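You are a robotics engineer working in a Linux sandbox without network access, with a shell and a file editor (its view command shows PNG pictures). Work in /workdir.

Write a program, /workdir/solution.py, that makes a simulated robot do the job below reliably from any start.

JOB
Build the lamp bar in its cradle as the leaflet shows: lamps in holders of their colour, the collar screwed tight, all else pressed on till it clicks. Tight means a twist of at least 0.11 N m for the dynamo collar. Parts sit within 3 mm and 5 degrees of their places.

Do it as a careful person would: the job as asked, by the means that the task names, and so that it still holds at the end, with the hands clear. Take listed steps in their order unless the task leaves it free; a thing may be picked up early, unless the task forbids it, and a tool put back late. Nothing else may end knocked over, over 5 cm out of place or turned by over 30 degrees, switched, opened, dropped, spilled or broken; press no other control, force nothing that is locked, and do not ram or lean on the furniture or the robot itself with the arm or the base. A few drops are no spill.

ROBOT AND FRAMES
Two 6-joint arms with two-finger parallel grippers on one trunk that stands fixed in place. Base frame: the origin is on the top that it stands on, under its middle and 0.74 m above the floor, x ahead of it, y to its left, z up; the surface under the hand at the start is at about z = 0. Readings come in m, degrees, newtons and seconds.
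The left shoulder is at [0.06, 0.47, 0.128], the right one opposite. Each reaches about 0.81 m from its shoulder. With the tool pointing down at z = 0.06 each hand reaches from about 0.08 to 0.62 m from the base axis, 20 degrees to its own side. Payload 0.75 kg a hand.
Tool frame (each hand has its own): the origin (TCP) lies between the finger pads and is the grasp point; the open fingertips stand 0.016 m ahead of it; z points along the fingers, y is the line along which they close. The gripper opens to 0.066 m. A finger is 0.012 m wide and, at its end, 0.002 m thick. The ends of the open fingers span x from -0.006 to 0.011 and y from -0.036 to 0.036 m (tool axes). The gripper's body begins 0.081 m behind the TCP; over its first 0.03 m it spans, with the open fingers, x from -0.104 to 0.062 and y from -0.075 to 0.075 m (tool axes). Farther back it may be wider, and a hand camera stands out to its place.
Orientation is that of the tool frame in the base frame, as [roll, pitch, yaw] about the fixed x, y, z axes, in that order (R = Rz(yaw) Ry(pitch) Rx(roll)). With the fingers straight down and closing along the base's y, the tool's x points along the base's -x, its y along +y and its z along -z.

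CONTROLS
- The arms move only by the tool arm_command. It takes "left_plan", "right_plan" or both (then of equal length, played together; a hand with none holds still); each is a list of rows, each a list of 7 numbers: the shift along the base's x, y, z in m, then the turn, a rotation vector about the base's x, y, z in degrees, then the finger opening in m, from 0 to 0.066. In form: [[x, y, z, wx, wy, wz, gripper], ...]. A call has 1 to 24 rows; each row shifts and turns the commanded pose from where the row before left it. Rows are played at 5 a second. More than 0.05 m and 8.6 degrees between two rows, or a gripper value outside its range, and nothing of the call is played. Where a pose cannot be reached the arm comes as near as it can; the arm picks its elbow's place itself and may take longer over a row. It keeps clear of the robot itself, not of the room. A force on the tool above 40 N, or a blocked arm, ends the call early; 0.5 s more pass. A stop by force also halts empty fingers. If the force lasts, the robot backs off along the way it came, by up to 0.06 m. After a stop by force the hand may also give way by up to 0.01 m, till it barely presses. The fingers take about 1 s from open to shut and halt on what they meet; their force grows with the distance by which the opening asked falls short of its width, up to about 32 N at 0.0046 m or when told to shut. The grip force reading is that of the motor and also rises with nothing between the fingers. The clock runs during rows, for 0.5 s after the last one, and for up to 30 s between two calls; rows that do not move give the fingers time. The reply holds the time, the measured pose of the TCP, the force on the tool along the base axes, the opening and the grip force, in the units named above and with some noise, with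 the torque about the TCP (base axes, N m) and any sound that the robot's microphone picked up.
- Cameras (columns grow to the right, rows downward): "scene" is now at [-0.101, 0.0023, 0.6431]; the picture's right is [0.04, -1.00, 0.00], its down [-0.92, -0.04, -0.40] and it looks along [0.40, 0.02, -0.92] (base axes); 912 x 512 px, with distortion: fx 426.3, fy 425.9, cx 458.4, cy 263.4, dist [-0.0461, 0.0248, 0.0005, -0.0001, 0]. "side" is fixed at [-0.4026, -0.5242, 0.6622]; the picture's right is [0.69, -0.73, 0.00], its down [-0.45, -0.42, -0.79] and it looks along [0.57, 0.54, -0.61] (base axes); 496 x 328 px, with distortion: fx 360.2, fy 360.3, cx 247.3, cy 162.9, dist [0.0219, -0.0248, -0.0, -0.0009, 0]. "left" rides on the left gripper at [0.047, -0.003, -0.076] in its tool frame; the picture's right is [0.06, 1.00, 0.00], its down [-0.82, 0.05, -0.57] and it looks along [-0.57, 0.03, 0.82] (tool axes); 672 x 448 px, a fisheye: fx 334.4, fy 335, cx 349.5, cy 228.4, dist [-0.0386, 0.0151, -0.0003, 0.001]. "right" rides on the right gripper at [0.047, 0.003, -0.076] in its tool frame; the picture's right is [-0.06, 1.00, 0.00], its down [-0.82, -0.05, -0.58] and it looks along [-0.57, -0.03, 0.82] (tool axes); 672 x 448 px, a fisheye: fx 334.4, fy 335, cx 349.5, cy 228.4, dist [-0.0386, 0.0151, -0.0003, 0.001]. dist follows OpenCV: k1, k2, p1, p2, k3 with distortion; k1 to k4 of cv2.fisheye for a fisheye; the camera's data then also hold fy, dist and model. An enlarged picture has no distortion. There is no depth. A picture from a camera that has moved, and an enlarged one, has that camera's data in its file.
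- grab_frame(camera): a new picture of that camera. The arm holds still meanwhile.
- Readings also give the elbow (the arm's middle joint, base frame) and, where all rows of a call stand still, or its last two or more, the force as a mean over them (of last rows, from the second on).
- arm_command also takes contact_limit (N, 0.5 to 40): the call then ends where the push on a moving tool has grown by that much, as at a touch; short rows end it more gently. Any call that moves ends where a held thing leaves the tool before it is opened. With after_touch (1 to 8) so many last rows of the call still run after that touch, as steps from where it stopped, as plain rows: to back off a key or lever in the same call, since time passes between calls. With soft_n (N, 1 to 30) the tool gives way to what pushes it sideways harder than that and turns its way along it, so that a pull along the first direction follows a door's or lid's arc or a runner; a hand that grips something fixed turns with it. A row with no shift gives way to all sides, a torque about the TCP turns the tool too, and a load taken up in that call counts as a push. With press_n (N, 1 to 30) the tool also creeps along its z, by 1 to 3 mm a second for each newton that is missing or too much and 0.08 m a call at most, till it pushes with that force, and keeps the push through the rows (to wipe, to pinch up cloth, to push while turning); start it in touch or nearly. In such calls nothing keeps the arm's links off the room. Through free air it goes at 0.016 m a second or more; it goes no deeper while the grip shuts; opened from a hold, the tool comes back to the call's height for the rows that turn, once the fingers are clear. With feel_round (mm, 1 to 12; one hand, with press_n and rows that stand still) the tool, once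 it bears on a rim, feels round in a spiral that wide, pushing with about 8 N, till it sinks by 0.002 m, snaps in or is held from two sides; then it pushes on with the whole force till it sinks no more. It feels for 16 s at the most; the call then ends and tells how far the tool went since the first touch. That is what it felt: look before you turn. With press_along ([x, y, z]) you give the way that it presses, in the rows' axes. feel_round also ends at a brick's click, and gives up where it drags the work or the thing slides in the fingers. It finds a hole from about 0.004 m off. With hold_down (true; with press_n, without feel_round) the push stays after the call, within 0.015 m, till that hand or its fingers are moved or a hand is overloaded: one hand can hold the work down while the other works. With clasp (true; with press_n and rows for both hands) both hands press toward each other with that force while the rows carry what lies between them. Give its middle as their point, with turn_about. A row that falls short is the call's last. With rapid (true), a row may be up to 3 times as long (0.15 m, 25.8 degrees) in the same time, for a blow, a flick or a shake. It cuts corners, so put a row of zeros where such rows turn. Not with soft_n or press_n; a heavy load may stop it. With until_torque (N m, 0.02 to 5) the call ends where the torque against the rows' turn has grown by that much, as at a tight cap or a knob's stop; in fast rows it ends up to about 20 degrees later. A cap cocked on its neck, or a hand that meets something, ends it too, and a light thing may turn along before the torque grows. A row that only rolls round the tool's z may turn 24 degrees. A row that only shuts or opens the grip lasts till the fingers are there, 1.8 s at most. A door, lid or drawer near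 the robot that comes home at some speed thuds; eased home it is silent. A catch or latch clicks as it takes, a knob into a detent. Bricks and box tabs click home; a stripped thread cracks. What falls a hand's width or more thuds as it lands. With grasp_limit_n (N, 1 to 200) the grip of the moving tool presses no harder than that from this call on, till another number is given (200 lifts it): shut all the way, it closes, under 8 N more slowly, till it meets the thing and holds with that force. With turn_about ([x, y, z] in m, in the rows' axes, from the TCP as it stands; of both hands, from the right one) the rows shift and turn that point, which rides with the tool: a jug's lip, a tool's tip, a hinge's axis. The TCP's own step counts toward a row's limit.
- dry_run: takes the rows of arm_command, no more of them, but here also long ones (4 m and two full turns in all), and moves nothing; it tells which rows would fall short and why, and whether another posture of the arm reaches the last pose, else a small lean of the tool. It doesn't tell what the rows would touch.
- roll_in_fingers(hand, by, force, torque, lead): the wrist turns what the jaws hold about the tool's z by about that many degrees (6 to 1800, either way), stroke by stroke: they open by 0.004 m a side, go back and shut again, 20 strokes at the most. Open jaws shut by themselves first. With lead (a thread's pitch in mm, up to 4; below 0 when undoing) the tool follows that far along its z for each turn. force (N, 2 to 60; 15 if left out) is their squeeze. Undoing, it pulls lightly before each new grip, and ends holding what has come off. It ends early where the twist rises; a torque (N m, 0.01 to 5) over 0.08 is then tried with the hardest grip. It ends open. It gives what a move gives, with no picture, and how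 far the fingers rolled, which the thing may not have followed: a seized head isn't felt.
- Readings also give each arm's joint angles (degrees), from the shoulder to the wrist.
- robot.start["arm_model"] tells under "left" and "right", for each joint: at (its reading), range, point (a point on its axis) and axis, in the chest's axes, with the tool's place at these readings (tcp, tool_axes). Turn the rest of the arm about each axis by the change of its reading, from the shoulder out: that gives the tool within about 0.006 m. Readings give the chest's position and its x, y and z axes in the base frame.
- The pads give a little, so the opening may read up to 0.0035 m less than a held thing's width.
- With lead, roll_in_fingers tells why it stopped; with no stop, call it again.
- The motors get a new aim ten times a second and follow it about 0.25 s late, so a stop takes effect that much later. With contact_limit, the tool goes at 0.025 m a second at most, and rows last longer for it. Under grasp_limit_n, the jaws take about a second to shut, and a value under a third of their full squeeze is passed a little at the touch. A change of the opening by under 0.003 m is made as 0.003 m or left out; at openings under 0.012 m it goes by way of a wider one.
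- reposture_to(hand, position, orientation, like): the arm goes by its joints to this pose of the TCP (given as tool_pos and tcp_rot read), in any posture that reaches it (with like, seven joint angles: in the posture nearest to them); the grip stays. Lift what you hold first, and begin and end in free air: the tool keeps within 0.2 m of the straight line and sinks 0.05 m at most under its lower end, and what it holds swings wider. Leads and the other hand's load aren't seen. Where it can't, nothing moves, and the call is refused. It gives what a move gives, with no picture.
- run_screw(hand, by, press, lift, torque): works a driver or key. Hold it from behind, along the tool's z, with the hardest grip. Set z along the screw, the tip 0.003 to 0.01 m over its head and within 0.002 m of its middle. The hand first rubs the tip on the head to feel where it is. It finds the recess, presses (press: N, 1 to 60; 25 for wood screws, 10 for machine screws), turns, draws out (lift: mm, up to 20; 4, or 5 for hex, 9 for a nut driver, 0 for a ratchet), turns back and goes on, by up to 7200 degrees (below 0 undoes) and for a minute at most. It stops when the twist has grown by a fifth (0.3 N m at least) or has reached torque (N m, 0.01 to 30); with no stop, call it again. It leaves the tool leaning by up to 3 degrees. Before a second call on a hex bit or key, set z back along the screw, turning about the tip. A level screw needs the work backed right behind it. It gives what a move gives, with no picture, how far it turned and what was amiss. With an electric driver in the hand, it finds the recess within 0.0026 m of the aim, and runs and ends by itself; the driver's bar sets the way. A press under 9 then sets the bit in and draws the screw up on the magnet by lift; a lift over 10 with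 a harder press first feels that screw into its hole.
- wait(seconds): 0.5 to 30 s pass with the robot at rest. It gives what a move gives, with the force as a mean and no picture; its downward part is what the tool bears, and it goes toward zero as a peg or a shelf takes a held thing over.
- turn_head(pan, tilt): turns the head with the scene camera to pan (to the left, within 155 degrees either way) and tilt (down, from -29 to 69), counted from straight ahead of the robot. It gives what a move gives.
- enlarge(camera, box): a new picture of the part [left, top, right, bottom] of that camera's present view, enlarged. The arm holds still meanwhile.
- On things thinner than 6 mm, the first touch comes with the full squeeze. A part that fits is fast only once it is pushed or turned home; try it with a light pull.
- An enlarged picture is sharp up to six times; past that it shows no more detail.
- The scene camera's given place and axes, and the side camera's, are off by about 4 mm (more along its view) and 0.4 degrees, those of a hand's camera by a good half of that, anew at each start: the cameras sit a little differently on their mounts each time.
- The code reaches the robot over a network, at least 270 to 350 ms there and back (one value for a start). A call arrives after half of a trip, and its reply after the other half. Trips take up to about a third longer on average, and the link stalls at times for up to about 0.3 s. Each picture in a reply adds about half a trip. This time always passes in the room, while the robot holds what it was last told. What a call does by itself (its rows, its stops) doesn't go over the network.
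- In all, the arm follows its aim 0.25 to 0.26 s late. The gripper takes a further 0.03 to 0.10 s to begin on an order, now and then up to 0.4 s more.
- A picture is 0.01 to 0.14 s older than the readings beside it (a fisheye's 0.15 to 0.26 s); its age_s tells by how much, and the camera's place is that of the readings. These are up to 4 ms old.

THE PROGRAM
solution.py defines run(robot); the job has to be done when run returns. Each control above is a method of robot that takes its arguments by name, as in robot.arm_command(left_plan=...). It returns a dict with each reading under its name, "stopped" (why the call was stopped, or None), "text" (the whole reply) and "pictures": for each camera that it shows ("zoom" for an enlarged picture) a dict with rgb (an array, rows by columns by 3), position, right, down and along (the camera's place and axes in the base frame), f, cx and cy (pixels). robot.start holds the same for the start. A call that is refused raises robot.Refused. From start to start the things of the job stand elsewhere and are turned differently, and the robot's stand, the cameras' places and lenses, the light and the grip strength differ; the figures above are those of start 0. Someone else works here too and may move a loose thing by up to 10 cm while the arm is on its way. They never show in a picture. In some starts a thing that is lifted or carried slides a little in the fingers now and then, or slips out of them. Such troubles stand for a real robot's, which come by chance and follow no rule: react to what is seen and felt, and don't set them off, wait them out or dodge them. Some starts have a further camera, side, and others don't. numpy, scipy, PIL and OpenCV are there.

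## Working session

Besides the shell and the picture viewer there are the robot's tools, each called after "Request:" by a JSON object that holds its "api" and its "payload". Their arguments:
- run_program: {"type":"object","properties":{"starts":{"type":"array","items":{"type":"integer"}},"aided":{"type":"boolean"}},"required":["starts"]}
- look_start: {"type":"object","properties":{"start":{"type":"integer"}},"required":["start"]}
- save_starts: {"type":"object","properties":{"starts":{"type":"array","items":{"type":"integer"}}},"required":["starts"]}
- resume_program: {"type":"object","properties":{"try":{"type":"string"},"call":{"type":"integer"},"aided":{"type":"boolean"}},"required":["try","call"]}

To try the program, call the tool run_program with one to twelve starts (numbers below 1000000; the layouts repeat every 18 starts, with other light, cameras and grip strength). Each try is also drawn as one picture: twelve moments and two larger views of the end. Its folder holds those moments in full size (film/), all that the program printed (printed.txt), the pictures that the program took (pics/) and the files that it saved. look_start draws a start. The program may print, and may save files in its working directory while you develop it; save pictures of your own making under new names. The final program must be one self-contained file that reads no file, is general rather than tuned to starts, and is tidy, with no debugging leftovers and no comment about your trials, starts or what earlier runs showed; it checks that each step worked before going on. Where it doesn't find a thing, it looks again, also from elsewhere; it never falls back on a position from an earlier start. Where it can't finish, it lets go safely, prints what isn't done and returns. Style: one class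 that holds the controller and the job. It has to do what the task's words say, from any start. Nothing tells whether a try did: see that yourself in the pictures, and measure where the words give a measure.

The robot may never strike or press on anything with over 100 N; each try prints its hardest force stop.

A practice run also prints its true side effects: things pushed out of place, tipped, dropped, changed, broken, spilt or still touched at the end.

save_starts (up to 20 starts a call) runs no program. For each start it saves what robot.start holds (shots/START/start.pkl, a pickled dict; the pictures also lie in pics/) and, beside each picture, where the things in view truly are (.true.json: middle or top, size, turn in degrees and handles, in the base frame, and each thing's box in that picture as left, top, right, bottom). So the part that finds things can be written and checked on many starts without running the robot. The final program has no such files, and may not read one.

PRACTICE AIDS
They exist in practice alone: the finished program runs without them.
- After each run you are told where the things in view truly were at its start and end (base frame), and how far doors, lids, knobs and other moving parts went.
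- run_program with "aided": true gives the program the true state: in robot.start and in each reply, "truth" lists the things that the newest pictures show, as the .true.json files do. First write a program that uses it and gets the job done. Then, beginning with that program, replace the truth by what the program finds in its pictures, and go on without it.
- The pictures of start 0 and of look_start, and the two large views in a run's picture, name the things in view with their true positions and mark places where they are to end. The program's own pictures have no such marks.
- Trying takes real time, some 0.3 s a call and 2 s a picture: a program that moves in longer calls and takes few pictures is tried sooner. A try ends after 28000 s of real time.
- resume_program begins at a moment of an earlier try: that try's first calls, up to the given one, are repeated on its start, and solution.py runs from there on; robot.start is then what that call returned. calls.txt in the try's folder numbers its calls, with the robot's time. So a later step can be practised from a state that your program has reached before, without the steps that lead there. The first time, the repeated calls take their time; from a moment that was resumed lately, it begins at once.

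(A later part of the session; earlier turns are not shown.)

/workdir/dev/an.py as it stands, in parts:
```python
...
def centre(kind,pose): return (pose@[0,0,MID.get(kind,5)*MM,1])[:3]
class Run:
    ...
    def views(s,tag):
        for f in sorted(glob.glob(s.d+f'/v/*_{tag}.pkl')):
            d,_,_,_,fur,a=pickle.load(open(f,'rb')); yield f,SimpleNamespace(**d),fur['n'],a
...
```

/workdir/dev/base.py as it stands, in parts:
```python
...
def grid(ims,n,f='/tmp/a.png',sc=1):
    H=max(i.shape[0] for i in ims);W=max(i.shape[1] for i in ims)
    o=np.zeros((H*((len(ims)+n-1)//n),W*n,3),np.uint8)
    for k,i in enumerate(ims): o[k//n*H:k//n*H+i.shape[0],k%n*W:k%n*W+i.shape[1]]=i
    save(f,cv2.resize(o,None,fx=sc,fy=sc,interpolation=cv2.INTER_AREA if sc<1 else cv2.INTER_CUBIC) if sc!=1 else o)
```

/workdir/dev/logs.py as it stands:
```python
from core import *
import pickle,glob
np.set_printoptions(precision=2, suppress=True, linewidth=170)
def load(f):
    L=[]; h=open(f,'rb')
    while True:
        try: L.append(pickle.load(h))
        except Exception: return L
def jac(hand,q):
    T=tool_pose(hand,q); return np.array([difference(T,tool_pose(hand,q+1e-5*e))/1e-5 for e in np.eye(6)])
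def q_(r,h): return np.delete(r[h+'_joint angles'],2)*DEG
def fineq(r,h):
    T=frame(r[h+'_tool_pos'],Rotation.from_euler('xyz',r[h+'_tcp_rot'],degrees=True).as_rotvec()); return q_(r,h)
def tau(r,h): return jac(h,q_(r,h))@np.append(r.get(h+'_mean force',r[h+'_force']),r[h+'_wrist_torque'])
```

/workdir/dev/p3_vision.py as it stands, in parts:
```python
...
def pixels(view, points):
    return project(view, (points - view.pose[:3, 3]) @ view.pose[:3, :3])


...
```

View /workdir/start0/pics/000_scene.png

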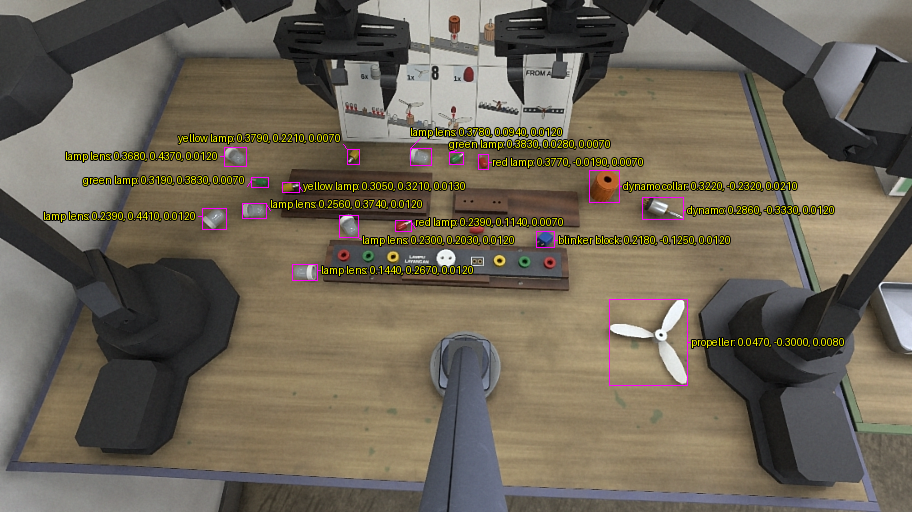

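```bash
cd /workdir/runs/031_start1; grep -v -E "^  [0-9]+ (bear|lower|camera)" trace.txt | grep -v found | cut -c1-170 | head -230
```

```text
CHECKPOINT s00 59
  140 == dynamo [ 339.4 -227.8   11.8] right 0.894 lean 40 cam top False
  #17 sight right dynamo [-1.7  0.4  2.   7.9  0.5 -0.2] 1.07
  151 down [0.1 0.2 1.4] [-2.   0.2  5.2]
  153 shut 22.9 [-0.2  0.1  1.4]
  #18 pins scene dynamo [  0.    0.    0.  -31.5  50.2  45.2] -74.5 0.99
  159 bring 0.486 [ 59.8  25.5  98.2  44.   30.1 112.2]
  #19 hold right dynamo [-0.3  2.6  0.5  0.   0.   0. ] 1.08 1.08 [-0.83  0.83 -0.36  0.99  0.01 -0.  ]
  #21 seat [-1.66 -0.5  -0.23 -0.3   0.    0.03] 0.65
  168 try 0 0 [-0.2  1.  -0. ]
  179 seated [ 0.6  1.5  0.6  0.4 -0.4 -0.2] [-0.2  1.  -0. ]
CHECKPOINT s01 84
  183 == collar [ 509.5 -211.5   -0. ] right 1.033 lean 0 cam top False
  #22 sight right collar [-1.3  1.3  1.3  0.   0.   0. ] 1.45
  195 down [ 0.7 -1.1 -1.5] [0.7 1.3 4. ]
  197 shut 36.7 [ 0.5 -0.6 -0.4]
  199 bring 0.756 [66.7 44.8 52.  -0.4 85.8  3.8]
  #23 hold right collar [-0.5  0.4  0.   0.   0.   0. ] 1.38 1.39 [-0.29  0.86 -0.29  0.79 -0.45 -0.  ]
  #25 seat [-0.14  0.35 -1.11  0.32 -0.16  0.34] 0.49
  203 try 0 0 [ 0.5  0.8 -0. ]
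  289 rolled 269.0 269.0 None [276.   34.4  63.9] 
  402 rolled 382.0 651.0 None [275.4  36.2  41.2] 
  472 rolled 420.0 1071.0 the twist at the wrist rose to the torque asked for [272.5  39.9  62. ] 
  501 rolled 0.0 1071.0 the twist at the wrist rose to the torque asked for [275.3  38.9  72.9] 
CHECKPOINT s02 134
  504 == blinker [ 374.4 -387.1    6.6] right 0.69 lean 90 cam top [167.  -91.7   6.8]
  #26 sight right blinker [-0.9  2.4  0.1  0.2 -0.   0.5] 1.71
  516 down [-0.6  0.7 -1.1] [-0.1  0.2  1.6]
  518 shut 16.8 [-0.5  0.4 -0.7]
  #27 hold right blinker [-1.5 -0.9 -0.8  0.   0.   0. ] 1.55 1.55 [-0.68 -0.11 -3.24 -3.12  2.63  0.01]
  531 == blinker [168.  -93.4   6.8] right 1.441 lean 60 cam side False
  #29 sight right blinker [-0.9 -0.1  0.8  0.  -0.  -0.3] 1.79
  544 down [ 0.1 -0.6 -0.9] [-0.3  1.6  2. ]
  546 shut 16.8 [-0.2 -0.5 -0.7]
  548 bring 0.536 [ 85.9  36.6  93.3 111.2 -65.8 -58.3]
  #30 hold right blinker [-0.   0.3 -0.7  0.   0.   0. ] 1.42 1.48 [ 2.67  0.23 -0.57  0.04 -5.1  -0.01]
  #32 seat [-0.23 -0.39  1.61 -0.04 -0.69  0.61] 0.4
  558 try 0 0 [ 1. -0. -0.]
  567 seated [-1.1  0.6 -1.5  0.1 -0.1  0.1] [ 1. -0. -0.]
CHECKPOINT s03 175
  571 == red lamp [350.  365.9   7. ] left 1.153 lean 60 cam side False
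  #33 sight left red lamp [-0.4 -0.1 -0.1 -0.   0.  -0.3] 1.63
  585 down [ 0.5 -0.2  0.5] [-0.7  0.6  1.5]
  588 shut 12.8 [ 0.8 -0.4  0.6]
  589 bring 0.213 [ 58.2  -0.6 160.4  20.5 -40.1  -6.3]
  #34 hold left red lamp [-0.  -0.   0.1  0.   0.   0. ] 1.46 1.55 [ 0.3  -0.35 -0.24  5.18  5.36 -0.02]
  #36 seat [-0.22 -0.06  1.14 -0.01 -0.02  0.41] 0.34
  594 try 0 0 [ 0.7 -0.7 -0. ]
  607 seated [ 0.9 -0.8  0.5 -0.3 -0.3  0.1] [ 0.7 -0.7 -0. ]
CHECKPOINT s04 199
  611 == green lamp [505.1 166.2   6.9] left 1.183 lean 60 cam top False
  #37 sight left green lamp [ 0.2 -0.1  0.7  0.1  0.1 -1.3] 1.65
  619 down [-0.9 -0.9 -1.4] [-2.7  1.7  9.8]
  622 shut 12.6 [-1.4 -0.5 -2.1]
  623 bring inf [ 84.4  16.4 129.9 -72.9  62.3 -38.2]
green lamp: the green lamp cannot be fitted as it is held
  #38 hold left green lamp [ 0.1 -0.3  0.4  0.   0.   0. ] 1.41 1.49 [-0.49 -1.9  -0.47  0.37 -0.06 -0.  ]
  640 == green lamp [159.3  93.9   7. ] left 1.374 lean 45 cam top False
  #40 sight left green lamp [-2.2  1.7 -0.5  0.1 -0.  -0.1] 1.55
  652 down [ 1.2  0.2 -1.5] [-1.6  2.3  6.3]
  655 shut 12.6 [ 0.6  0.4 -1.5]
  656 bring 0.242 [ 43.   38.2  79.2  23.8 103.6  25.2]
  #41 hold left green lamp [-1.3  0.3  0.4  0.   0.   0. ] 1.07 1.05 [-1.73  0.41 -1.04  0.65  2.52  0.01]
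  #43 seat [-0.97 -0.36  0.44 -0.19 -0.11  0.06] 0.43
  665 try 0 0 [-0.9  0.4 -0. ]
  673 seated [ 0.5  0.   1.3 -0.1 -0.1  0.1] [-0.9  0.4 -0. ]
CHECKPOINT s05 241
  677 == yellow lamp [315.9 307.6   7. ] left 1.382 lean 40 cam top False
  #44 sight left yellow lamp [-0.3  2.5  1.2 -0.   0.1  0.2] 1.52
  691 down [-0.5  0.  -1.1] [-3.4 -0.3  8.9]
  693 shut 12.6 [-0.7 -1.4 -1. ]
  695 bring 0.254 [ 46.9  40.3  72.6  24.2 102.   29.7]
  #45 hold left yellow lamp [0. 0. 0. 0. 0. 0.] 1.04 0.94 [ 1.11 -0.3  -0.13 -0.13 -0.49 -0.  ]
  #47 seat [-0.82  0.37  0.15 -0.3  -0.09  0.07] 0.37
  703 try 0 0 [-0.9  0.3 -0. ]
  712 seated [-0.2 -0.5  0.6 -0.2  0.1 -0. ] [-0.9  0.3 -0. ]
CHECKPOINT s06 265
  716 == yellow lamp [466.4  15.7   7.1] right 1.22 lean 120 cam top [162.2 -91.8   7. ]
  #48 sight right yellow lamp [-2.2 -0.2 -0.7 -0.   0.   0.2] 1.69
  728 down [0.1 0.1 1.7] [1.1 0.1 1.3]
  731 shut 12.9 [-0.4 -0.3  1.7]
  #49 hold right yellow lamp [-0.6 -0.1  0.   0.   0.   0. ] 1.38 1.51 [-0.58 -0.08 -3.33  2.03 -0.57  0.01]
  748 == yellow lamp [161.6 -93.1   7. ] right 1.255 lean 40 cam top False
  #51 sight right yellow lamp [ 1.7 -1.1  0.9 -0.   0.  -1.8] 1.61
  756 down [-0.3 -0.2 -0.7] [ 0.7 -0.6  4.2]
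  759 shut 12.8 [ 0.4 -0.7 -0.8]
  760 bring 0.341 [47.7 41.8 70.2 34.3 91.8 52.7]
  #52 hold right yellow lamp [ 1.2 -0.2 -0.3  0.   0.   0. ] 1.17 1.45 [  1.76  -0.38   1.73  -2.88 -11.29   0.04]
  765 bring 0.497 [43.  40.  80.7 48.4 85.8 53.2]
  #54 hold right yellow lamp [-0.8  0.4  0.4  0.   0.   0. ] 1.19 1.22 [  9.45  -5.29  13.01  -9.98 -17.8   -0.05]
  #56 seat [-2.12  0.09 -1.71  0.26  0.32 -0.1 ] 0.39
  768 try 0 0 [-0.9  0.4 -0. ]
  #57 hold right yellow lamp [ 0.8 -0.8 -0.5  0.   0.   0. ] 1.19 1.23 [ 4.74 -2.88  1.38 -3.89 -6.81 -0.04]
  778 try 2.2 0 [-0.9  0.4 -0. ]
  #59 hold right yellow lamp [ 0.4  0.4 -0.1  0.   0.   0. ] 1.24 1.11 [ 8.47 -4.59 -3.2  -3.66 -6.51 -0.02]
  787 try -2.2 0 [-0.9  0.4 -0. ]
  #61 hold right yellow lamp [-0.6  0.3  0.3  0.   0.   0. ] 1.1 1.33 [ 1.35 -0.74  2.87 -1.57 -2.78 -0.  ]
  798 try 4.4 0 [-0.9  0.4 -0. ]
  #63 hold right yellow lamp [ 0.6 -0.6 -0.5  0.   0.   0. ] 1.21 1.41 [ 6.69 -3.92  7.36 -3.73 -6.58 -0.02]
  809 try -4.4 0 [-0.9  0.4 -0. ]
  #65 hold right yellow lamp [-0.1  0.1  0.1  0.   0.   0. ] 1.32 1.32 [-0.03  0.16 -0.33 -0.69 -1.19 -0.01]
  818 try 1 1.8 [-0.9  0.4 -0. ]
  #67 hold right yellow lamp [-0.3 -0.   0.2  0.   0.   0. ] 1.26 1.12 [ 7.82 -4.51 -4.39  0.21  0.36  0.  ]
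  827 try -1 -1.8 [-0.9  0.4 -0. ]
  #69 hold right yellow lamp [ 0.1 -0.2 -0.1  0.   0.   0. ] 0.93 0.71 [-2.87  1.77  0.28 -0.46 -0.81 -0.01]
yellow lamp: the yellow lamp does not go into its seat
  854 == yellow lamp [159.8 -98.    6.9] right 1.339 lean 40 cam top False
  #72 sight right yellow lamp [ 0.7 -0.5  1.1 -0.   0.  -3.7] 1.6
  865 down [ 1.  -1.  -0.4] [-0.9 -0.1  6.5]
  867 shut 12.6 [ 0.5 -1.2 -0.3]
  869 bring 0.341 [47.8 41.8 70.3 34.3 91.7 52.7]
  #73 hold right yellow lamp [ 1.8 -0.6 -0.4  0.   0.   0. ] 0.87 1.48 [  3.74  -0.6    3.98  -3.9  -15.1    0.04]
  873 bring 1.349 [ 84.   30.3 102.4 -67.   65.6 -57.7]
  #75 hold right yellow lamp [-0.7 -0.1 -0.4  0.   0.   0. ] 1.05 1.23 [-5.09  0.13 -0.31 -0.07 17.04 -0.02]
  #77 seat [-0.75  1.52 -1.18  0.3  -0.    0.13] 0.31
  883 try 0 0 [ 1.   0.1 -0. ]
  #78 hold right yellow lamp [ 0.8 -0.1  0.4  0.   0.   0. ] 1.03 1.29 [-9.71 -0.13 -2.73 -0.04  4.84 -0.01]
  893 try 2.2 0 [ 1.   0.1 -0. ]
  #80 hold right yellow lamp [-4.4 -0.2 -2.3  0.   0.   0. ] 0.57 0.99 [13.49  0.17  7.56  0.05 -5.88 -0.07]
  924 try -2.2 0 [ 1.   0.1 -0. ]
  #82 hold right yellow lamp [-4.1 -0.4 -2.4  0.   0.   0. ] 1.18 1.07 [  1.21  -0.12  -4.05   0.12 -10.66   0.02]
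  933 try 4.4 0 [ 1.   0.1 -0. ]
  #84 hold right yellow lamp [0. 0. 0. 0. 0. 0.] 0.91 0.92 [-3.99  0.15 -1.67 -0.02  3.15 -0.01]
  963 try -4.4 0 [ 1.   0.1 -0. ]
  #86 hold right yellow lamp [ 3.7 -0.3  2.   0.   0.   0. ] 1.02 1.17 [ 4.59 -0.05  1.28  0.05 -5.12  0.  ]
  991 try 1 1.8 [ 1.   0.1 -0. ]
  #88 hold right yellow lamp [-0.3  0.4 -0.2  0.   0.   0. ] 1.13 1.53 [ 4.72  0.93 -5.06  0.1  -6.9   0.01]
  1019 try -1 -1.8 [ 1.   0.1 -0. ]
  #90 hold right yellow lamp [ 2.2 -0.1  0.9  0.   0.   0. ] 1.13 1.27 [-2.94 -0.46  4.4  -0.18 17.84  0.01]
yellow lamp: the yellow lamp does not go into its seat
  #92 hold right yellow lamp [ 0.1 -0.4 -0.9  0.   0.   0. ] 1.2 1.36 [ 0.68 -6.99  5.87  9.87  1.77  0.1 ]
  1077 == yellow lamp [ 157.  -104.4    6.8] right 1.5 lean 52 cam side False
  #95 sight right yellow lamp [  -2.7    2.4    0.2    0.     0.  -144.5] 1.05
  1082 == yellow lamp [ 170.5 -101.6    7. ] right 1.254 lean 60 cam side False
  #96 sight right yellow lamp [-0.4  2.8  0.1 -0.   0.  75. ] 1.07
  1092 == yellow lamp [161.4 -93.2   7. ] right 1.578 lean 40 cam top False
  #97 sight right yellow lamp [-1.6  6.1  2.8  0.   0.   3.2] 1.0
yellow lamp: the yellow lamp is not where it was
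  1109 == yellow lamp [ 157.1 -103.8    6.8] right 1.816 lean 60 cam side False
  #99 sight right yellow lamp [ -3.5  -2.6   0.2  -0.    0.  103. ] 1.14
  1114 == yellow lamp [ 160.7 -117.7    7. ] right 0.992 lean 60 cam side False
  #100 sight right yellow lamp [  -1.7    5.8    0.    -0.     0.  -110.5] 1.03
  1121 == yellow lamp [152.3 -99.7   7. ] right 1.638 lean 60 cam side False
  #101 sight right yellow lamp [  2.4   0.7   0.   -0.   -0.  -67.9] 1.08
  1128 == yellow lamp [163.  -94.3   7.1] right 1.506 lean 40 cam top False
  #102 sight right yellow lamp [  0.3  14.9  -0.2  -0.1   0.1 -95.6] 1.01
  1136 == yellow lamp [171.  -89.4   6.9] right 2.33 lean 60 cam top False
  #103 sight right yellow lamp [ 10.  -20.4   0.4  -0.   -0.1  -7.3] 1.27
  1143 == yellow lamp [ 180.8 -110.9    7.3] left 1.773 lean 60 cam top False
  #104 sight left yellow lamp [-2.9  0.9  0.1 -0.  -0.   7.4] 1.17
  1162 down [-0.9  0.9  0.4] [ 0.3 -1.8  2.3]
  1164 shut 12.6 [ 0.1  1.3 -0.1]
  1166 bring 0.458 [ 86.1  45.1  73.6 -60.8  73.3 -65.8]
  #105 hold left yellow lamp [-3.2 -0.1 -1.9  0.   0.   0. ] 1.13 1.4 [-9.9  -0.06  1.85 -0.18 24.18  0.15]
  1173 bring inf [ 88.6  54.8  72.5 -82.2  85.9 -52.5]
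yellow lamp: the yellow lamp cannot be fitted as it is held
  1190 == yellow lamp [157.8  98.3   7. ] right 2.017 lean 60 cam top False
  #108 sight right yellow lamp [-0.6  0.7 -0.3 -0.  -0.  -0.8] 1.62
  1202 down [-2.4  0.3  0.1] [0.5 1.  1.3]
  1204 shut 12.8 [-1.4 -0.6 -0.2]
  1206 bring 0.434 [ 85.4  31.2 102.9 -70.7  68.7 -54.2]
  #109 hold right yellow lamp [-0.9  0.7 -0.5  0.   0.   0. ] 1.44 1.36 [-0.39  0.02 -0.58  0.02 -5.13 -0.05]
  #111 seat [-0.33  1.03 -0.83  0.12 -0.09  0.23] 0.36
  1210 try 0 0 [ 1.   0.1 -0. ]
  1221 seated [-0.5  0.2  1.3  0.1  0.2 -0.1] [ 1.   0.1 -0. ]
CHECKPOINT s07 598
  1225 == green lamp [338.  116.9   7. ] left 1.533 lean 60 cam top False
  #112 sight left green lamp [-0.8 -2.1 -1.4  0.  -0.  -0.3] 1.68
  1239 down [-0.8  0.7 -2.2] [-1.8  2.4  7.7]
  1242 shut 12.8 [-2.5  0.4 -2. ]
  1243 bring 0.477 [ 85.5  43.6  76.5 -67.1  60.4 -69.9]
  #113 hold left green lamp [ 0.4 -0.1  0.2  0.   0.   0. ] 1.5 1.51 [-0.65  0.01  2.39 -0.27 -1.06  0.  ]
  #115 seat [ 1.07  0.   -0.2  -0.48 -0.06  0.16] 0.3
  1249 try 0 0 [ 0.9 -0.3 -0. ]
  1260 seated [-0.2 -0.2 -2.4 -0.1  0.1 -0. ] [ 0.9 -0.3 -0. ]
CHECKPOINT s08 621
  1264 == red lamp [261.7 278.4   6.9] left 1.756 lean 45 cam top False
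  #116 sight left red lamp [ 0.7  2.5  0.2  0.1  0.2 -6.8] 1.61
  1279 down [-0.2  1.  -1.8] [-5.4  3.5 11. ]
  1282 shut 12.8 [-1.4  0.3 -1.9]
  1284 bring 0.675 [  80.3   42.9   69.1  -45.    47.1 -101.5]
  #117 hold left red lamp [-0.6  0.4 -0.2  0.   0.   0. ] 1.0 1.17 [-5.79  3.23 -0.94  1.55  2.74  0.  ]
  #119 seat [ 0.97 -0.77 -0.33 -0.42 -0.02 -0.08] 0.12
  1292 try 0 0 [ 0.8 -0.6 -0. ]
  1304 seated [-0.4  0.   0.1 -0.  -0.  -0.1] [ 0.8 -0.6 -0. ]
CHECKPOINT s09 645
  1307 == lens [341.  197.7  12. ] left 0.723 lean 60 cam side False
  #120 sight left lens [-0.2  0.6  2.  -0.1 -0.  -0.2] 1.35
  1319 down [-1.  -0.8  0.9] [ 0.9 -0.8  1.2]
  1321 shut 23.6 [-1.1 -1.1  1.2]
  1323 bring 0.214 [ 57.8  -0.4 159.6  20.3 -39.5  -6.4]
  #121 hold left lens [0.2 0.2 1.2 0.  0.  0. ] 1.04 1.1 [-0.67  1.03  1.01  1.38  1.4  -0.01]
  #123 seat [ 1.52 -0.22  0.74 -0.06 -0.02 -0.06] 0.41
  1330 try 0 0 [ 0.7 -0.7 -0. ]
  #124 hold left lens [0.2 0.2 0.6 0.  0.  0. ] 1.07 1.08 [-3.43  3.24  0.77  4.86  4.97 -0.05]
  1347 try 2.2 0 [ 0.7 -0.7 -0. ]
  #126 hold left lens [-0.2 -0.2  2.   0.   0.   0. ] 0.9 1.07 [-2.73  2.61  1.    5.89  5.97  0.01]
  1363 try -2.2 0 [ 0.7 -0.7 -0. ]
  #128 hold left lens [-0.1 -0.1 -0.2  0.   0.   0. ] 0.91 1.03 [-3.    2.43 -1.18  6.7   6.67  0.02]
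  1378 try 4.4 0 [ 0.7 -0.7 -0. ]
  #130 hold left lens [ 0.3  0.3 -0.6  0.   0.   0. ] 0.88 1.01 [-2.57  2.86  0.25 10.   10.2  -0.03]
  1396 try -4.4 0 [ 0.7 -0.7 -0. ]
  #132 hold left lens [ 0.5  0.5 -0.3  0.   0.   0. ] 0.9 1.1 [-5.14  4.87  0.18 12.67 12.88  0.  ]
  1405 try 1 1.8 [ 0.7 -0.7 -0. ]
  #134 hold left lens [-0.   0.2  0.4  0.   0.   0. ] 0.91 1.08 [ 0.41 -0.39  0.79  2.62  2.71 -0.02]
  1418 try -1 -1.8 [ 0.7 -0.7 -0. ]
  #136 hold left lens [-0.5  0.3  1.6  0.   0.   0. ] 0.81 1.07 [-1.69  1.38  3.98  9.94 10.07 -0.1 ]
lens: the lens does not go into its seat
  #138 hold left lens [-0.6  0.6 -0.5  0.   0.   0. ] 1.19 1.21 [-0.55  1.17  0.24 -0.58 -0.16  0.  ]
  1476 == lens [222.8 425.4  12. ] left 0.765 lean 60 cam side False
  #140 sight left lens [ 0.5  1.8  1.8 -0.1 -0.   0.8] 1.48
  1486 down [-0.   0.9  0.7] [ 0.5 -0.8  2.8]
  1488 shut 23.3 [-0.   1.4  1.2]
  1489 bring 0.215 [ 57.8  -1.2 159.6  20.6 -38.7  -6.8]
  #141 hold left lens [0.5 0.5 0.3 0.  0.  0. ] 1.06 1.09 [-1.01  1.78  0.12  2.55  2.55 -0.  ]
  #143 seat [-0.16  1.81  1.57  0.75  0.12  0.14] 0.17
  1494 try 0 0 [ 0.7 -0.7 -0. ]
  1505 seated [ 0.4  0.8 -0.1  0.1 -0.3 -0.1] [ 0.7 -0.7 -0. ]
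CHECKPOINT s10 785
  1509 == lens [153.7 119.1  12. ] left 0.822 lean 60 cam side False
  #144 sight left lens [-0.  -1.2  3.8  0.   0.  -0.1] 1.48
  1520 down [ 0.4 -0.1  0.6] [-0.2 -0.9  3.1]
  1522 shut 23.2 [ 0.2 -0.2  0.8]
  1523 bring 0.376 [ 29.9   9.7 142.9 -74.8 -49.7  31. ]
  #145 hold left lens [-0.1 -0.   1.3  0.   0.   0. ] 0.98 1.11 [ 0.3  -7.24  0.06 -2.36  0.01 -0.01]
  #147 seat [-0.93  0.57  1.14  0.03 -0.   -0.32] 0.27
  1529 try 0 0 [ 0. -1. -0.]
  #148 hold left lens [-0.1 -0.   2.   0.   0.   0. ] 0.93 1.04 [-0.26 -7.32  0.01  1.72  0.01  0.01]
  1547 try 2.2 0 [ 0. -1. -0.]
  #150 hold left lens [0.3 0.  0.9 0.  0.  0. ] 0.96 1.0 [-0.1  -0.81 -1.25 11.87  0.14  0.04]
```

```bash
cd /workdir/runs/031_start4; grep -v -E "^  [0-9]+ (bear|lower|camera)" trace.txt | grep -v found | cut -c1-170 | tail -50
```

```text
  935 == yellow lamp [372.6 191.5   7. ] left 2.534 lean 60 cam side False
  #76 sight left yellow lamp [-0.7 -1.  -0.4  0.  -0.   0.3] 1.66
  943 down [-0.9  0.7 -0.9] [ 0.1 -1.2  2.1]
  946 shut 12.7 [-1.2  1.4 -0.4]
  947 bring 0.5 [102.6  22.7 118.1 117.3 -72.7 -40.4]
  #77 hold left yellow lamp [-0.  -0.3 -0.6  0.   0.   0. ] 1.31 1.56 [-0.49 -0.25 -1.43 -0.08  7.13 -0.01]
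  955 bring 0.839 [104.6  26.5 117.6 113.6 -78.  -35.8]
  #79 hold left yellow lamp [-0.1 -0.1  1.3  0.   0.   0. ] 1.48 1.53 [ 4.    0.19  1.81  0.04 -4.09  0.02]
  #81 seat [ 1.56  1.08  1.46 -0.04 -0.85 -0.17] 0.32
  958 try 0 0 [ 1.  0. -0.]
  970 seated [-0.5 -1.  -0.1 -0.2  0.  -0.1] [ 1.  0. -0.]
CHECKPOINT s06 458
  974 == yellow lamp [237.7 144.2   7.1] left 1.276 lean 90 cam top [104.4  92.7   7. ]
  #82 sight left yellow lamp [-0.6 -0.6  3.1 -4.3  4.6  1. ] 1.62
  989 down [-0.7  0.9 -3. ] [ 0.4 -0.8  2.6]
  991 shut 11.5 [-1.4  1.  -3.2]
  #83 hold left yellow lamp [ 0.4 -0.8  0.5  0.   0.   0. ] 1.54 1.7 [ 2.03 -3.39 -5.6  -9.72 -5.97 -0.03]
  1005 == yellow lamp [105.  92.   7.] left 2.572 lean 45 cam side False
  #85 sight left yellow lamp [ 2.6 -1.   0.2  0.   0.  -0.9] 1.48
  1018 down [-0.1  0.6 -1.1] [-1.1 -2.3  2.4]
  1021 shut 12.6 [-0.7  0.8 -1.2]
  1022 bring 1.282 [  62.4   47.9   61.2   42.7   85.8 -113.5]
  #86 hold left yellow lamp [ 0.  -0.4  0.2  0.   0.   0. ] 1.32 1.32 [-7.14 -2.5  -2.3   0.63 -2.3  -0.02]
  #88 seat [-1.23 -0.9  -0.6  -0.16  0.38  0.08] 0.31
  1029 try 0 0 [-0.9 -0.3 -0. ]
  #89 hold left yellow lamp [-0.5  0.4  1.4  0.   0.   0. ] 1.32 1.36 [-7.26 -1.84 -1.44  0.46 -1.65  0.01]
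  1040 try 2.2 0 [-0.9 -0.3 -0. ]
  #91 hold left yellow lamp [ 0.1 -0.4 -0.1  0.   0.   0. ] 1.35 1.36 [-5.23 -2.03 -2.72  1.11 -4.11 -0.02]
  1050 try -2.2 0 [-0.9 -0.3 -0. ]
  1060 seated [ 2.2  0.7  2.1  0.1  0.4 -0.1] [-0.9 -0.3 -0. ]
CHECKPOINT s07 518
  1064 == green lamp [ -8.9 106.8   7. ] left 1.898 lean 45 cam top False
  #93 sight left green lamp [ 0.4  2.8 -1.2  0.  -0.   0.2] 1.54
  1078 down [-0.2  0.4 -0.8] [1.  0.7 4.2]
  1081 shut 12.7 [ 0.4  1.4 -1.7]
  1082 bring 0.869 [63.9 47.  62.9 46.4 74.1 76.9]
  #94 hold left green lamp [-0.6 -0.5  0.2  0.   0.   0. ] 1.05 1.23 [ -0.12  -0.26   0.22   7.21 -11.92   0.  ]
  #96 seat [-1.35  0.11 -0.81  0.15 -0.05 -0.09] 0.44
  1092 try 0 0 [-0.9 -0.5 -0. ]
  1103 seated [-0.2  0.1  1.3 -0.2 -0.2 -0.2] [-0.9 -0.5 -0. ]
CHECKPOINT s08 543
  1107 == red lamp [68.3 71.6  5.6] left 0.706 lean 90 cam top [ -1.8 191.7   7. ]
red lamp: no clear way for the arm
  1114 == red lamp [68.3 71.6  5.6] left 0.773 lean 90 cam top [ -1.8 191.7   7. ]
  #98 sight left red lamp [ 0.2 -0.8 -0.5  0.   0.   0.5] 1.63
  1126 down [ 0.4 -0.3  0.1] [ 0.5 -0.7  1.6]
  1129 shut 12.9 [ 0.4 -1.1  0.1]
red lamp: no clear way for the arm
  #104 hold left red lamp [ 0.3  0.1 -0.1  0.   0.   0. ] 1.58 1.62 [ 0.46 -0.66 -1.82 -0.74 -0.04 -0.  ]
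Not fitted: red lamp, lens, lens, lens, lens, lens, lens, propeller, cap
```

```bash
cd /workdir/dev; export OMP_NUM_THREADS=1 OPENBLAS_NUM_THREADS=1; cat > t21.py <<'EOF'
from an import *
ims=[]
for d in sys.argv[1:]:
    R=Run(d); seats={n for f,_,n,_ in R.views('seat')}
    for f,_,n,a in R.views('hold2'):
        if n+1 not in seats: continue
        dd,rgb,free,hue,fur,a=pickle.load(open(f,'rb')); v=SimpleNamespace(**dd); v.rgb=cv2.imdecode(rgb,-1); free=cv2.imdecode(free,-1)
        k,pose,prior=a[:3]; u=pixels(v,centre(k,prior)); r=int(v.grain*32)
        im=v.rgb.copy(); cs,_=cv2.findContours(free,cv2.RETR_LIST,cv2.CHAIN_APPROX_NONE); cv2.drawContours(im,cs,-1,(255,0,255),1)
        im=cv2.resize(cv2.getRectSubPix(im,(2*r,2*r),tuple(map(float,u))),(230,230),interpolation=cv2.INTER_AREA); cv2.putText(im,d[-1]+' '+f[-13:-10]+' '+k,(2,14),0,0.5,(255,255,0)); ims.append(im)
n=7; ims=ims[:42]; o=np.zeros((230*((len(ims)+n-1)//n),230*n,3),np.uint8)
for k,i in enumerate(ims): o[k//n*230:k//n*230+230,k%n*230:k%n*230+230]=i
cv2.imwrite('/tmp/m.png',o[...,::-1]); print(len(ims),v.grain)
EOF
timeout 300 python t21.py 031_start1 031_start4 031_start0
```

```text
36 3.8988418420770845
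```

View /tmp/m.png

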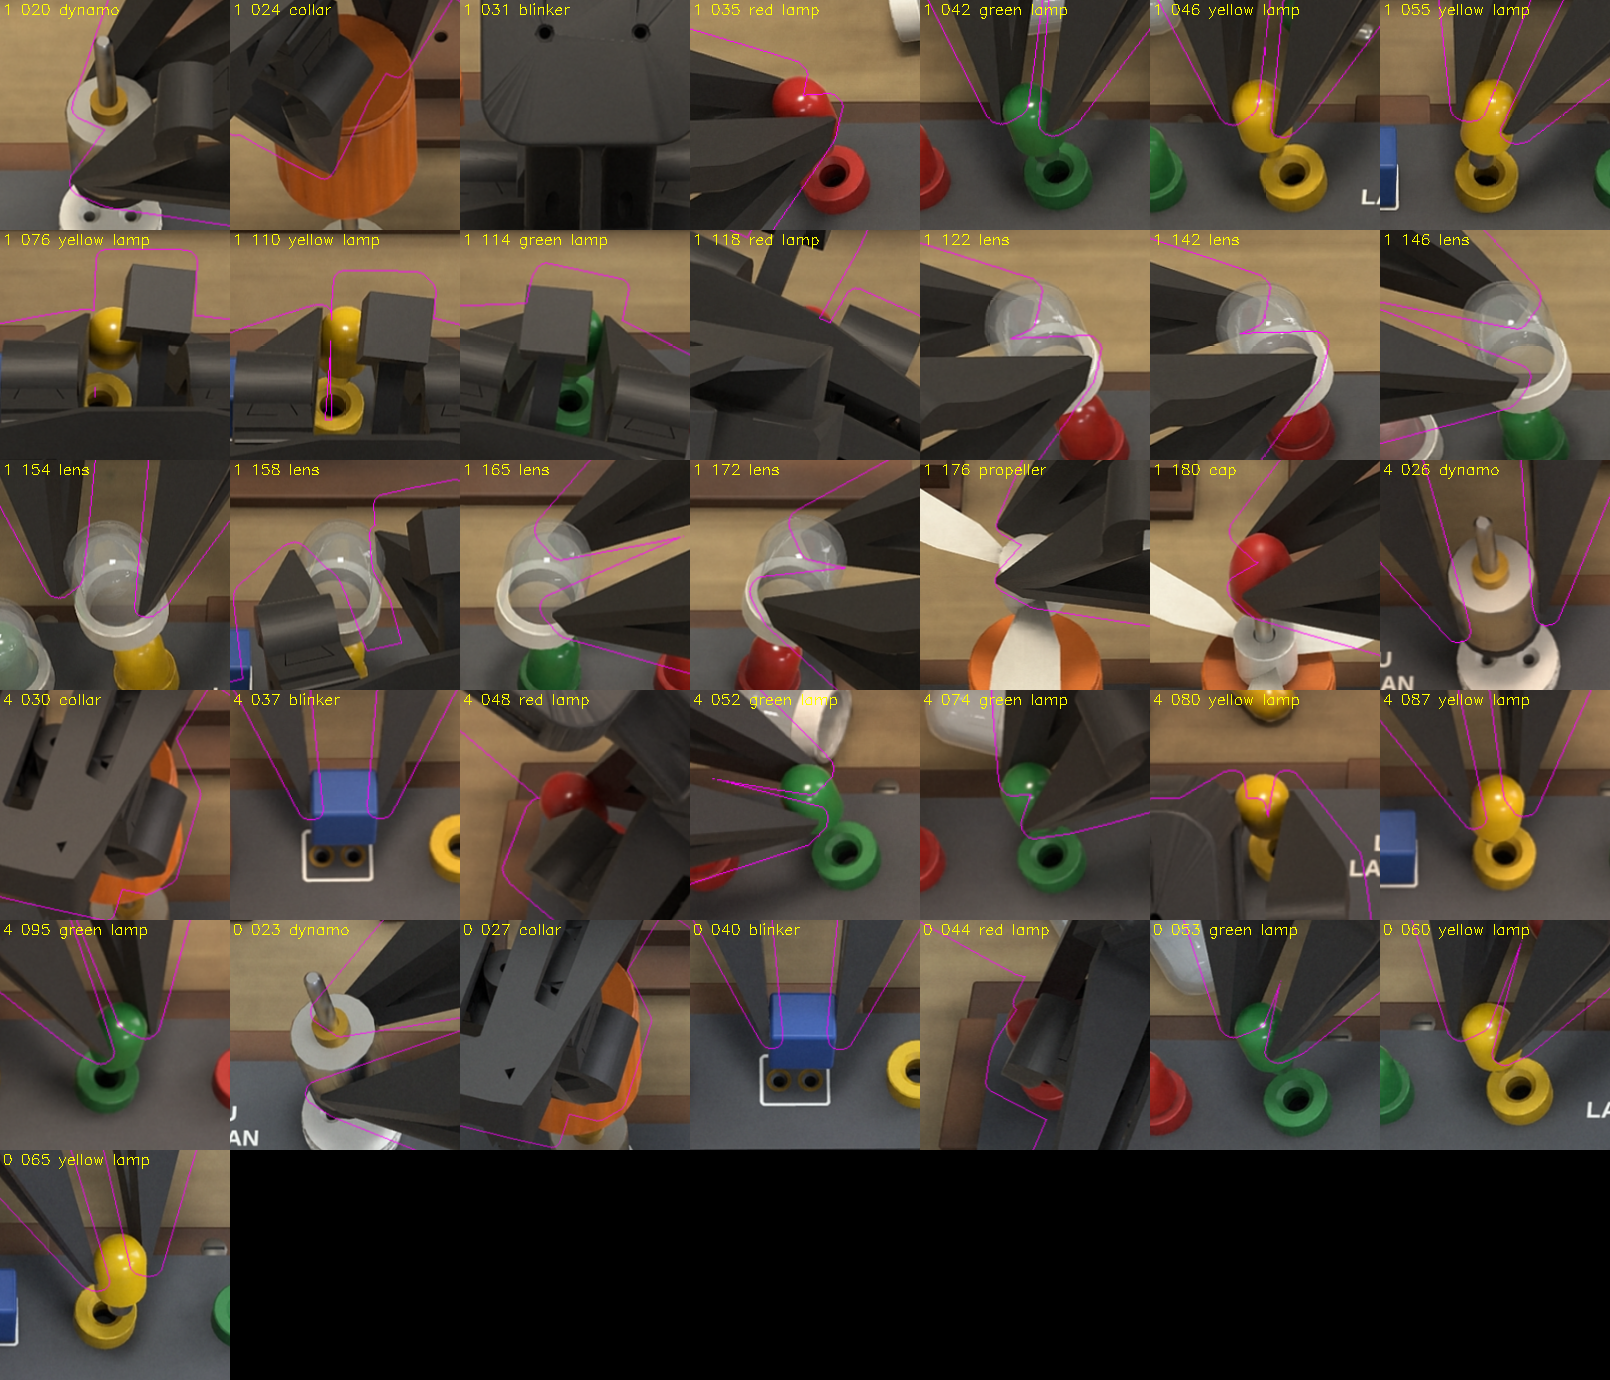

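```bash
cd /workdir/dev; cat t6.py fake.py; export OMP_NUM_THREADS=1 OPENBLAS_NUM_THREADS=1; (timeout 560 python t6.py 0 1 2 3 4 5 6 7 8 > /tmp/a.txt 2>&1 &) ; timeout 560 python t6.py 9 10 11 12 13 14 15 16 17 > /tmp/b.txt 2>&1; sleep 5; cat /tmp/a.txt /tmp/b.txt | grep -v "^  " | cut -c1-200 | head -80
```

```text
from fake import *
import sys,os
ims=[]
NM={'lens':'lamp lens','collar':'dynamo collar','blinker':'blinker block'}
CZ={'lens':17,'collar':21.5,'blinker':8.3,'dynamo':26.5,'propeller':8}
for n in map(int,sys.argv[1:]):
    t=time.time(); F=Fake(n); b=LampBarBuilder(F); b.map_workplace(); b.survey(); T=truth(n); v=b.wide['scene']
    cnt={k:sum(p.kind==k for p in b.loose) for k in KIT}
    E=[]
    for p in b.loose:
        c=(p.pose@[0,0,CZ.get(p.kind,5)*MM,1])[:3]; o=[x for x in T if x['name']==NM.get(p.kind,p.kind)]
        if o:
            x=min(o,key=lambda x:norm(c-x['centre'])); E.append((p.kind,(c-x['centre'])*1000,np.degrees(np.arccos(p.pose[2,2])),x['tilt'],p.merit))
    m=np.median([e[1] for e in E],0)*[1,1,0]
    print(n,'count',{k:c for k,c in cnt.items() if c!=KIT[k]},'pics',F.n,'t',round(time.time()-t),'shift',m.round(1),'minmerit',round(min(p.merit for p in b.loose),2),flush=True)
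    for k,d,a,a0,me in E:
        if (norm(d-m)>2.5 and k!='propeller') or norm(d-m)>20 or abs(a-a0)>7: print('    ',k,(d-m).round(1),round(a),a0,round(me,2))
    row=[]
    for p in sorted(b.loose,key=lambda p:p.kind):
        im=draw(p.seen,PARTS[p.kind],p.pose); u=pixels(p.seen,(p.pose@[*PARTS[p.kind].middle,1])[:3]); r=int(p.seen.grain*{'propeller':80,'dynamo':50,'collar':34}.get(p.kind,24))
        im=cv2.resize(cv2.getRectSubPix(im,(2*r,2*r),tuple(map(float,u))),(110,110),interpolation=cv2.INTER_AREA); cv2.putText(im,f'{p.merit:.2f}',(1,10),0,0.4,(255,255,255)); row.append(im)
    ims+=(row+[row[0]*0]*18)[:18]
    for p in b.loose: p.seen=None
    pickle.dump((b.furniture,b.leaflet,b.loose),open(f'lay{n}.pkl','wb'))
grid(ims,18,f=f'/tmp/s{sys.argv[1]}.png')
from core import *
import core, glob, json, pickle, time
from base import grid
def pic(f):
    d=json.load(open(f[:-4]+'.json')); d['rgb']=cv2.imread(f)[...,::-1].copy(); return d
def draw(v,thing,pose,im=None,col=(255,0,255),r=12):
    im=v.rgb.copy() if im is None else im
    P,_,_=outline(thing,(inverse(pose)@v.pose)[:3,3])
    for u in pixels(v,carry(pose,P)): cv2.circle(im,tuple(int(a*16) for a in np.clip(u,-9,2000)),r,col,-1,cv2.LINE_AA,4)
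    return im
def truth(s):
    out={}
    for f in glob.glob(f'/workdir/shots/{s}/pics/*.true.json'):
        for t in json.load(open(f))['things']: out[tuple(t['centre'])]=t
    return list(out.values())
class Fake:
    def __init__(s,n):
        s.start=pickle.load(open(f'/workdir/shots/{n}/start.pkl','rb')); d=glob.glob(f'/workdir/runs/00[78]_start{n}')[0]
        s.wide=pic(d+'/pics/003_scene.png'); s.tiles=[pic(f) for f in sorted(glob.glob(d+'/pics/*zoom.png'))]; s.n=0
        q=LampBarBuilder.PARKED
        for h in SIDE:
            T=tool_pose(h,q); s.start[h+'_joint angles']=list(np.insert(q/DEG,2,0)); 
        s.park={}
        for h in SIDE:
            T=tool_pose(h,q); s.park.update({h+'_joint angles':list(np.insert(q/DEG,2,0)),h+'_tool_pos':T[:3,3],h+'_tcp_rot':Rotation.from_matrix(T[:3,:3]).as_euler('xyz',degrees=True),h+'_gripper_width':0.066})
    def grab_frame(s,camera): return dict(s.park,pictures={camera:s.wide})
    def enlarge(s,camera,box):
        s.n+=1; w=s.wide; K=np.array([[w['f'],0,w['cx']],[0,w['fy'],w['cy']],[0,0,1]])
        c=cv2.undistortPoints(np.float64(box).reshape(2,1,2),K,np.array(w['dist']))[:,0]; f=912/(c[1,0]-c[0,0]); m=c.mean(0)
        x,y=np.meshgrid((np.arange(912)-456)/f+m[0],(np.arange(514)-257)/f+m[1]); v=make_view(w)
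        acc=lookup(np.float32(w['rgb']),project(v,np.stack([x,y,x*0+1],-1)))*1e-4; ws=x*0+1e-4
        for t in s.tiles:
            u=np.stack([x*t['f']+t['cx'],y*t['f']+t['cy']],-1); H,W=t['rgb'].shape[:2]
            k=np.clip(np.minimum(np.minimum(u[...,0],W-1-u[...,0]),np.minimum(u[...,1],H-1-u[...,1]))/30,0,1)
            if k.max()>0:
                im=np.float32(t['rgb']); z=cv2.GaussianBlur(im,(0,0),0.4*t['f']/f) if t['f']/f>1.3 else im
                z=lookup(z,u); ref=lookup(np.float32(w['rgb']),project(v,np.stack([x,y,x*0+1],-1)))
                acc+=z*k[...,None]*(ref[k>0].mean()/z[k>0].mean()); ws+=k
        p=dict(s.tiles[0],rgb=np.uint8(np.clip(acc/ws[...,None]+.5,0,255)),f=f,cx=456-m[0]*f,cy=257-m[1]*f)
        return dict(s.park,pictures={'zoom':p})
Traceback (most recent call last):
KeyError: 'text'
Traceback (most recent call last):
KeyError: 'text'
```

```bash
cd /workdir/dev; sed -i "s/dict(s.park,pictures/dict(s.park,text='',pictures/" fake.py
python - <<'EOF'
s=open('t6.py').read()
a=s.index("    row=[]"); b=s.index("    pickle.dump")
s=s[:a]+s[b:]; s=s[:s.index("grid(ims")]
open('t6.py','w').write(s)
EOF
export OMP_NUM_THREADS=1 OPENBLAS_NUM_THREADS=1; (timeout 560 python t6.py 0 1 2 3 4 5 6 7 8 > /tmp/a.txt 2>&1 &) ; timeout 560 python t6.py 9 10 11 12 13 14 15 16 17 > /tmp/b.txt 2>&1; sleep 10; cat /tmp/a.txt /tmp/b.txt | cut -c1-200 | head -80
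```

```text
0 count {} pics 19 t 37 shift [ 3.6 -2.7  0. ] minmerit 1.35
     dynamo [-2.4  0.   1.8] 86 90 1.35
     blinker [-0.8  1.4 -1.9] 89 103 1.39
     yellow lamp [ 0.   1.8 -0.2] 97 90 1.77
1 count {} pics 23 t 53 shift [ 2.4  3.7 -0. ] minmerit 1.33
     lens [-2.8 -1.8  0.4] 90 90 1.53
     lens [-2.8 -0.   0.4] 90 90 1.44
     blinker [ 3.4 -0.2 -0.3] 90 90 1.7
     dynamo [ 2.8 -0.6 -0. ] 90 90 1.33
2 count {} pics 21 t 40 shift [2.9 1.4 0. ] minmerit 1.4
/workdir/dev/t6.py:13: RuntimeWarning: invalid value encountered in arccos
  x=min(o,key=lambda x:norm(c-x['centre'])); E.append((p.kind,(c-x['centre'])*1000,np.degrees(np.arccos(p.pose[2,2])),x['tilt'],p.merit))
     collar [2.7 0.1 0.5] 0 0 1.62
     dynamo [ 2.5 -0.   0.2] 91 90 1.4
     yellow lamp [ 1.1 -2.5  0. ] 90 90 1.74
3 count {} pics 20 t 47 shift [-2.1 -1.8 -0. ] minmerit 1.3
     red lamp [ 2.9  1.9 -1.1] 90 90 1.66
4 count {} pics 19 t 48 shift [-1.   3.9  0. ] minmerit 1.38
     lens [-1.3 -2.7  0.4] 90 90 1.51
     lens [-2.5  0.9  0.2] 90 90 1.51
     lens [3.8 0.2 0.2] 90 90 1.43
     blinker [ 5.3 -1.8 -0.4] 90 90 1.66
     green lamp [-2.6 -3.1 -0.1] 90 90 1.66
     green lamp [-3.2  2.2 -0. ] 90 90 1.69
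     red lamp [ 3.   1.3 -0.1] 90 90 1.6
5 count {} pics 20 t 37 shift [ 2.4 -4.6  0. ] minmerit 1.34
6 count {} pics 22 t 45 shift [-4.6  5.2  0. ] minmerit 1.3
7 count {} pics 17 t 45 shift [ 6.7  2.9 -0. ] minmerit 1.33
9 count {} pics 18 t 36 shift [-1.4 -0.2  0. ] minmerit 1.25
     collar [ 3.  -0.1 -0.4] 14 15 1.58
     blinker [ 3.8 -0.5 -0.3] 90 90 1.65
     green lamp [ 3.6  1.5 -1.1] 90 90 1.69
10 count {} pics 20 t 48 shift [3.5 0.  0. ] minmerit 1.26
     yellow lamp [-2.8 -0.7 -0. ] 90 90 1.67
11 count {} pics 14 t 34 shift [-1.2  5.  -0. ] minmerit 1.26
     collar [ 2.9 -0.2 -0.4] 0 0 1.67
     propeller [18.   9.8 -0.2] 0 0 1.61
     yellow lamp [-2.5 -1.7  0. ] 90 90 1.69
     blinker [ 3.4 -0.8 -0.5] 90 90 1.65
     green lamp [ 3.8  1.8 -0.2] 90 90 1.58
12 count {} pics 21 t 38 shift [7.2 2.8 0. ] minmerit 1.43
     blinker [ 3.4 -0.5 -0.5] 90 90 1.57
13 count {} pics 20 t 42 shift [ 3.6 -2.3 -0. ] minmerit 1.35
     collar [-2.5  0.4 -0.6] 11 12 1.55
     green lamp [ 2.5  0.4 -0. ] 90 90 1.66
14 count {} pics 19 t 44 shift [ 1.2 -3.2  0. ] minmerit 1.37
     collar [-3.7  1.3  0.5] 0 0 1.54
     dynamo [-4.   1.2  2.9] 83 90 1.37
15 count {} pics 20 t 49 shift [-0.6 -1.9 -0. ] minmerit 1.29
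     green lamp [ 2.   1.9 -0. ] 90 90 1.64
16 count {} pics 19 t 48 shift [ 5.   2.3 -0. ] minmerit 1.32
17 count {} pics 20 t 45 shift [ 1.1 -3.1 -0. ] minmerit 1.4
```

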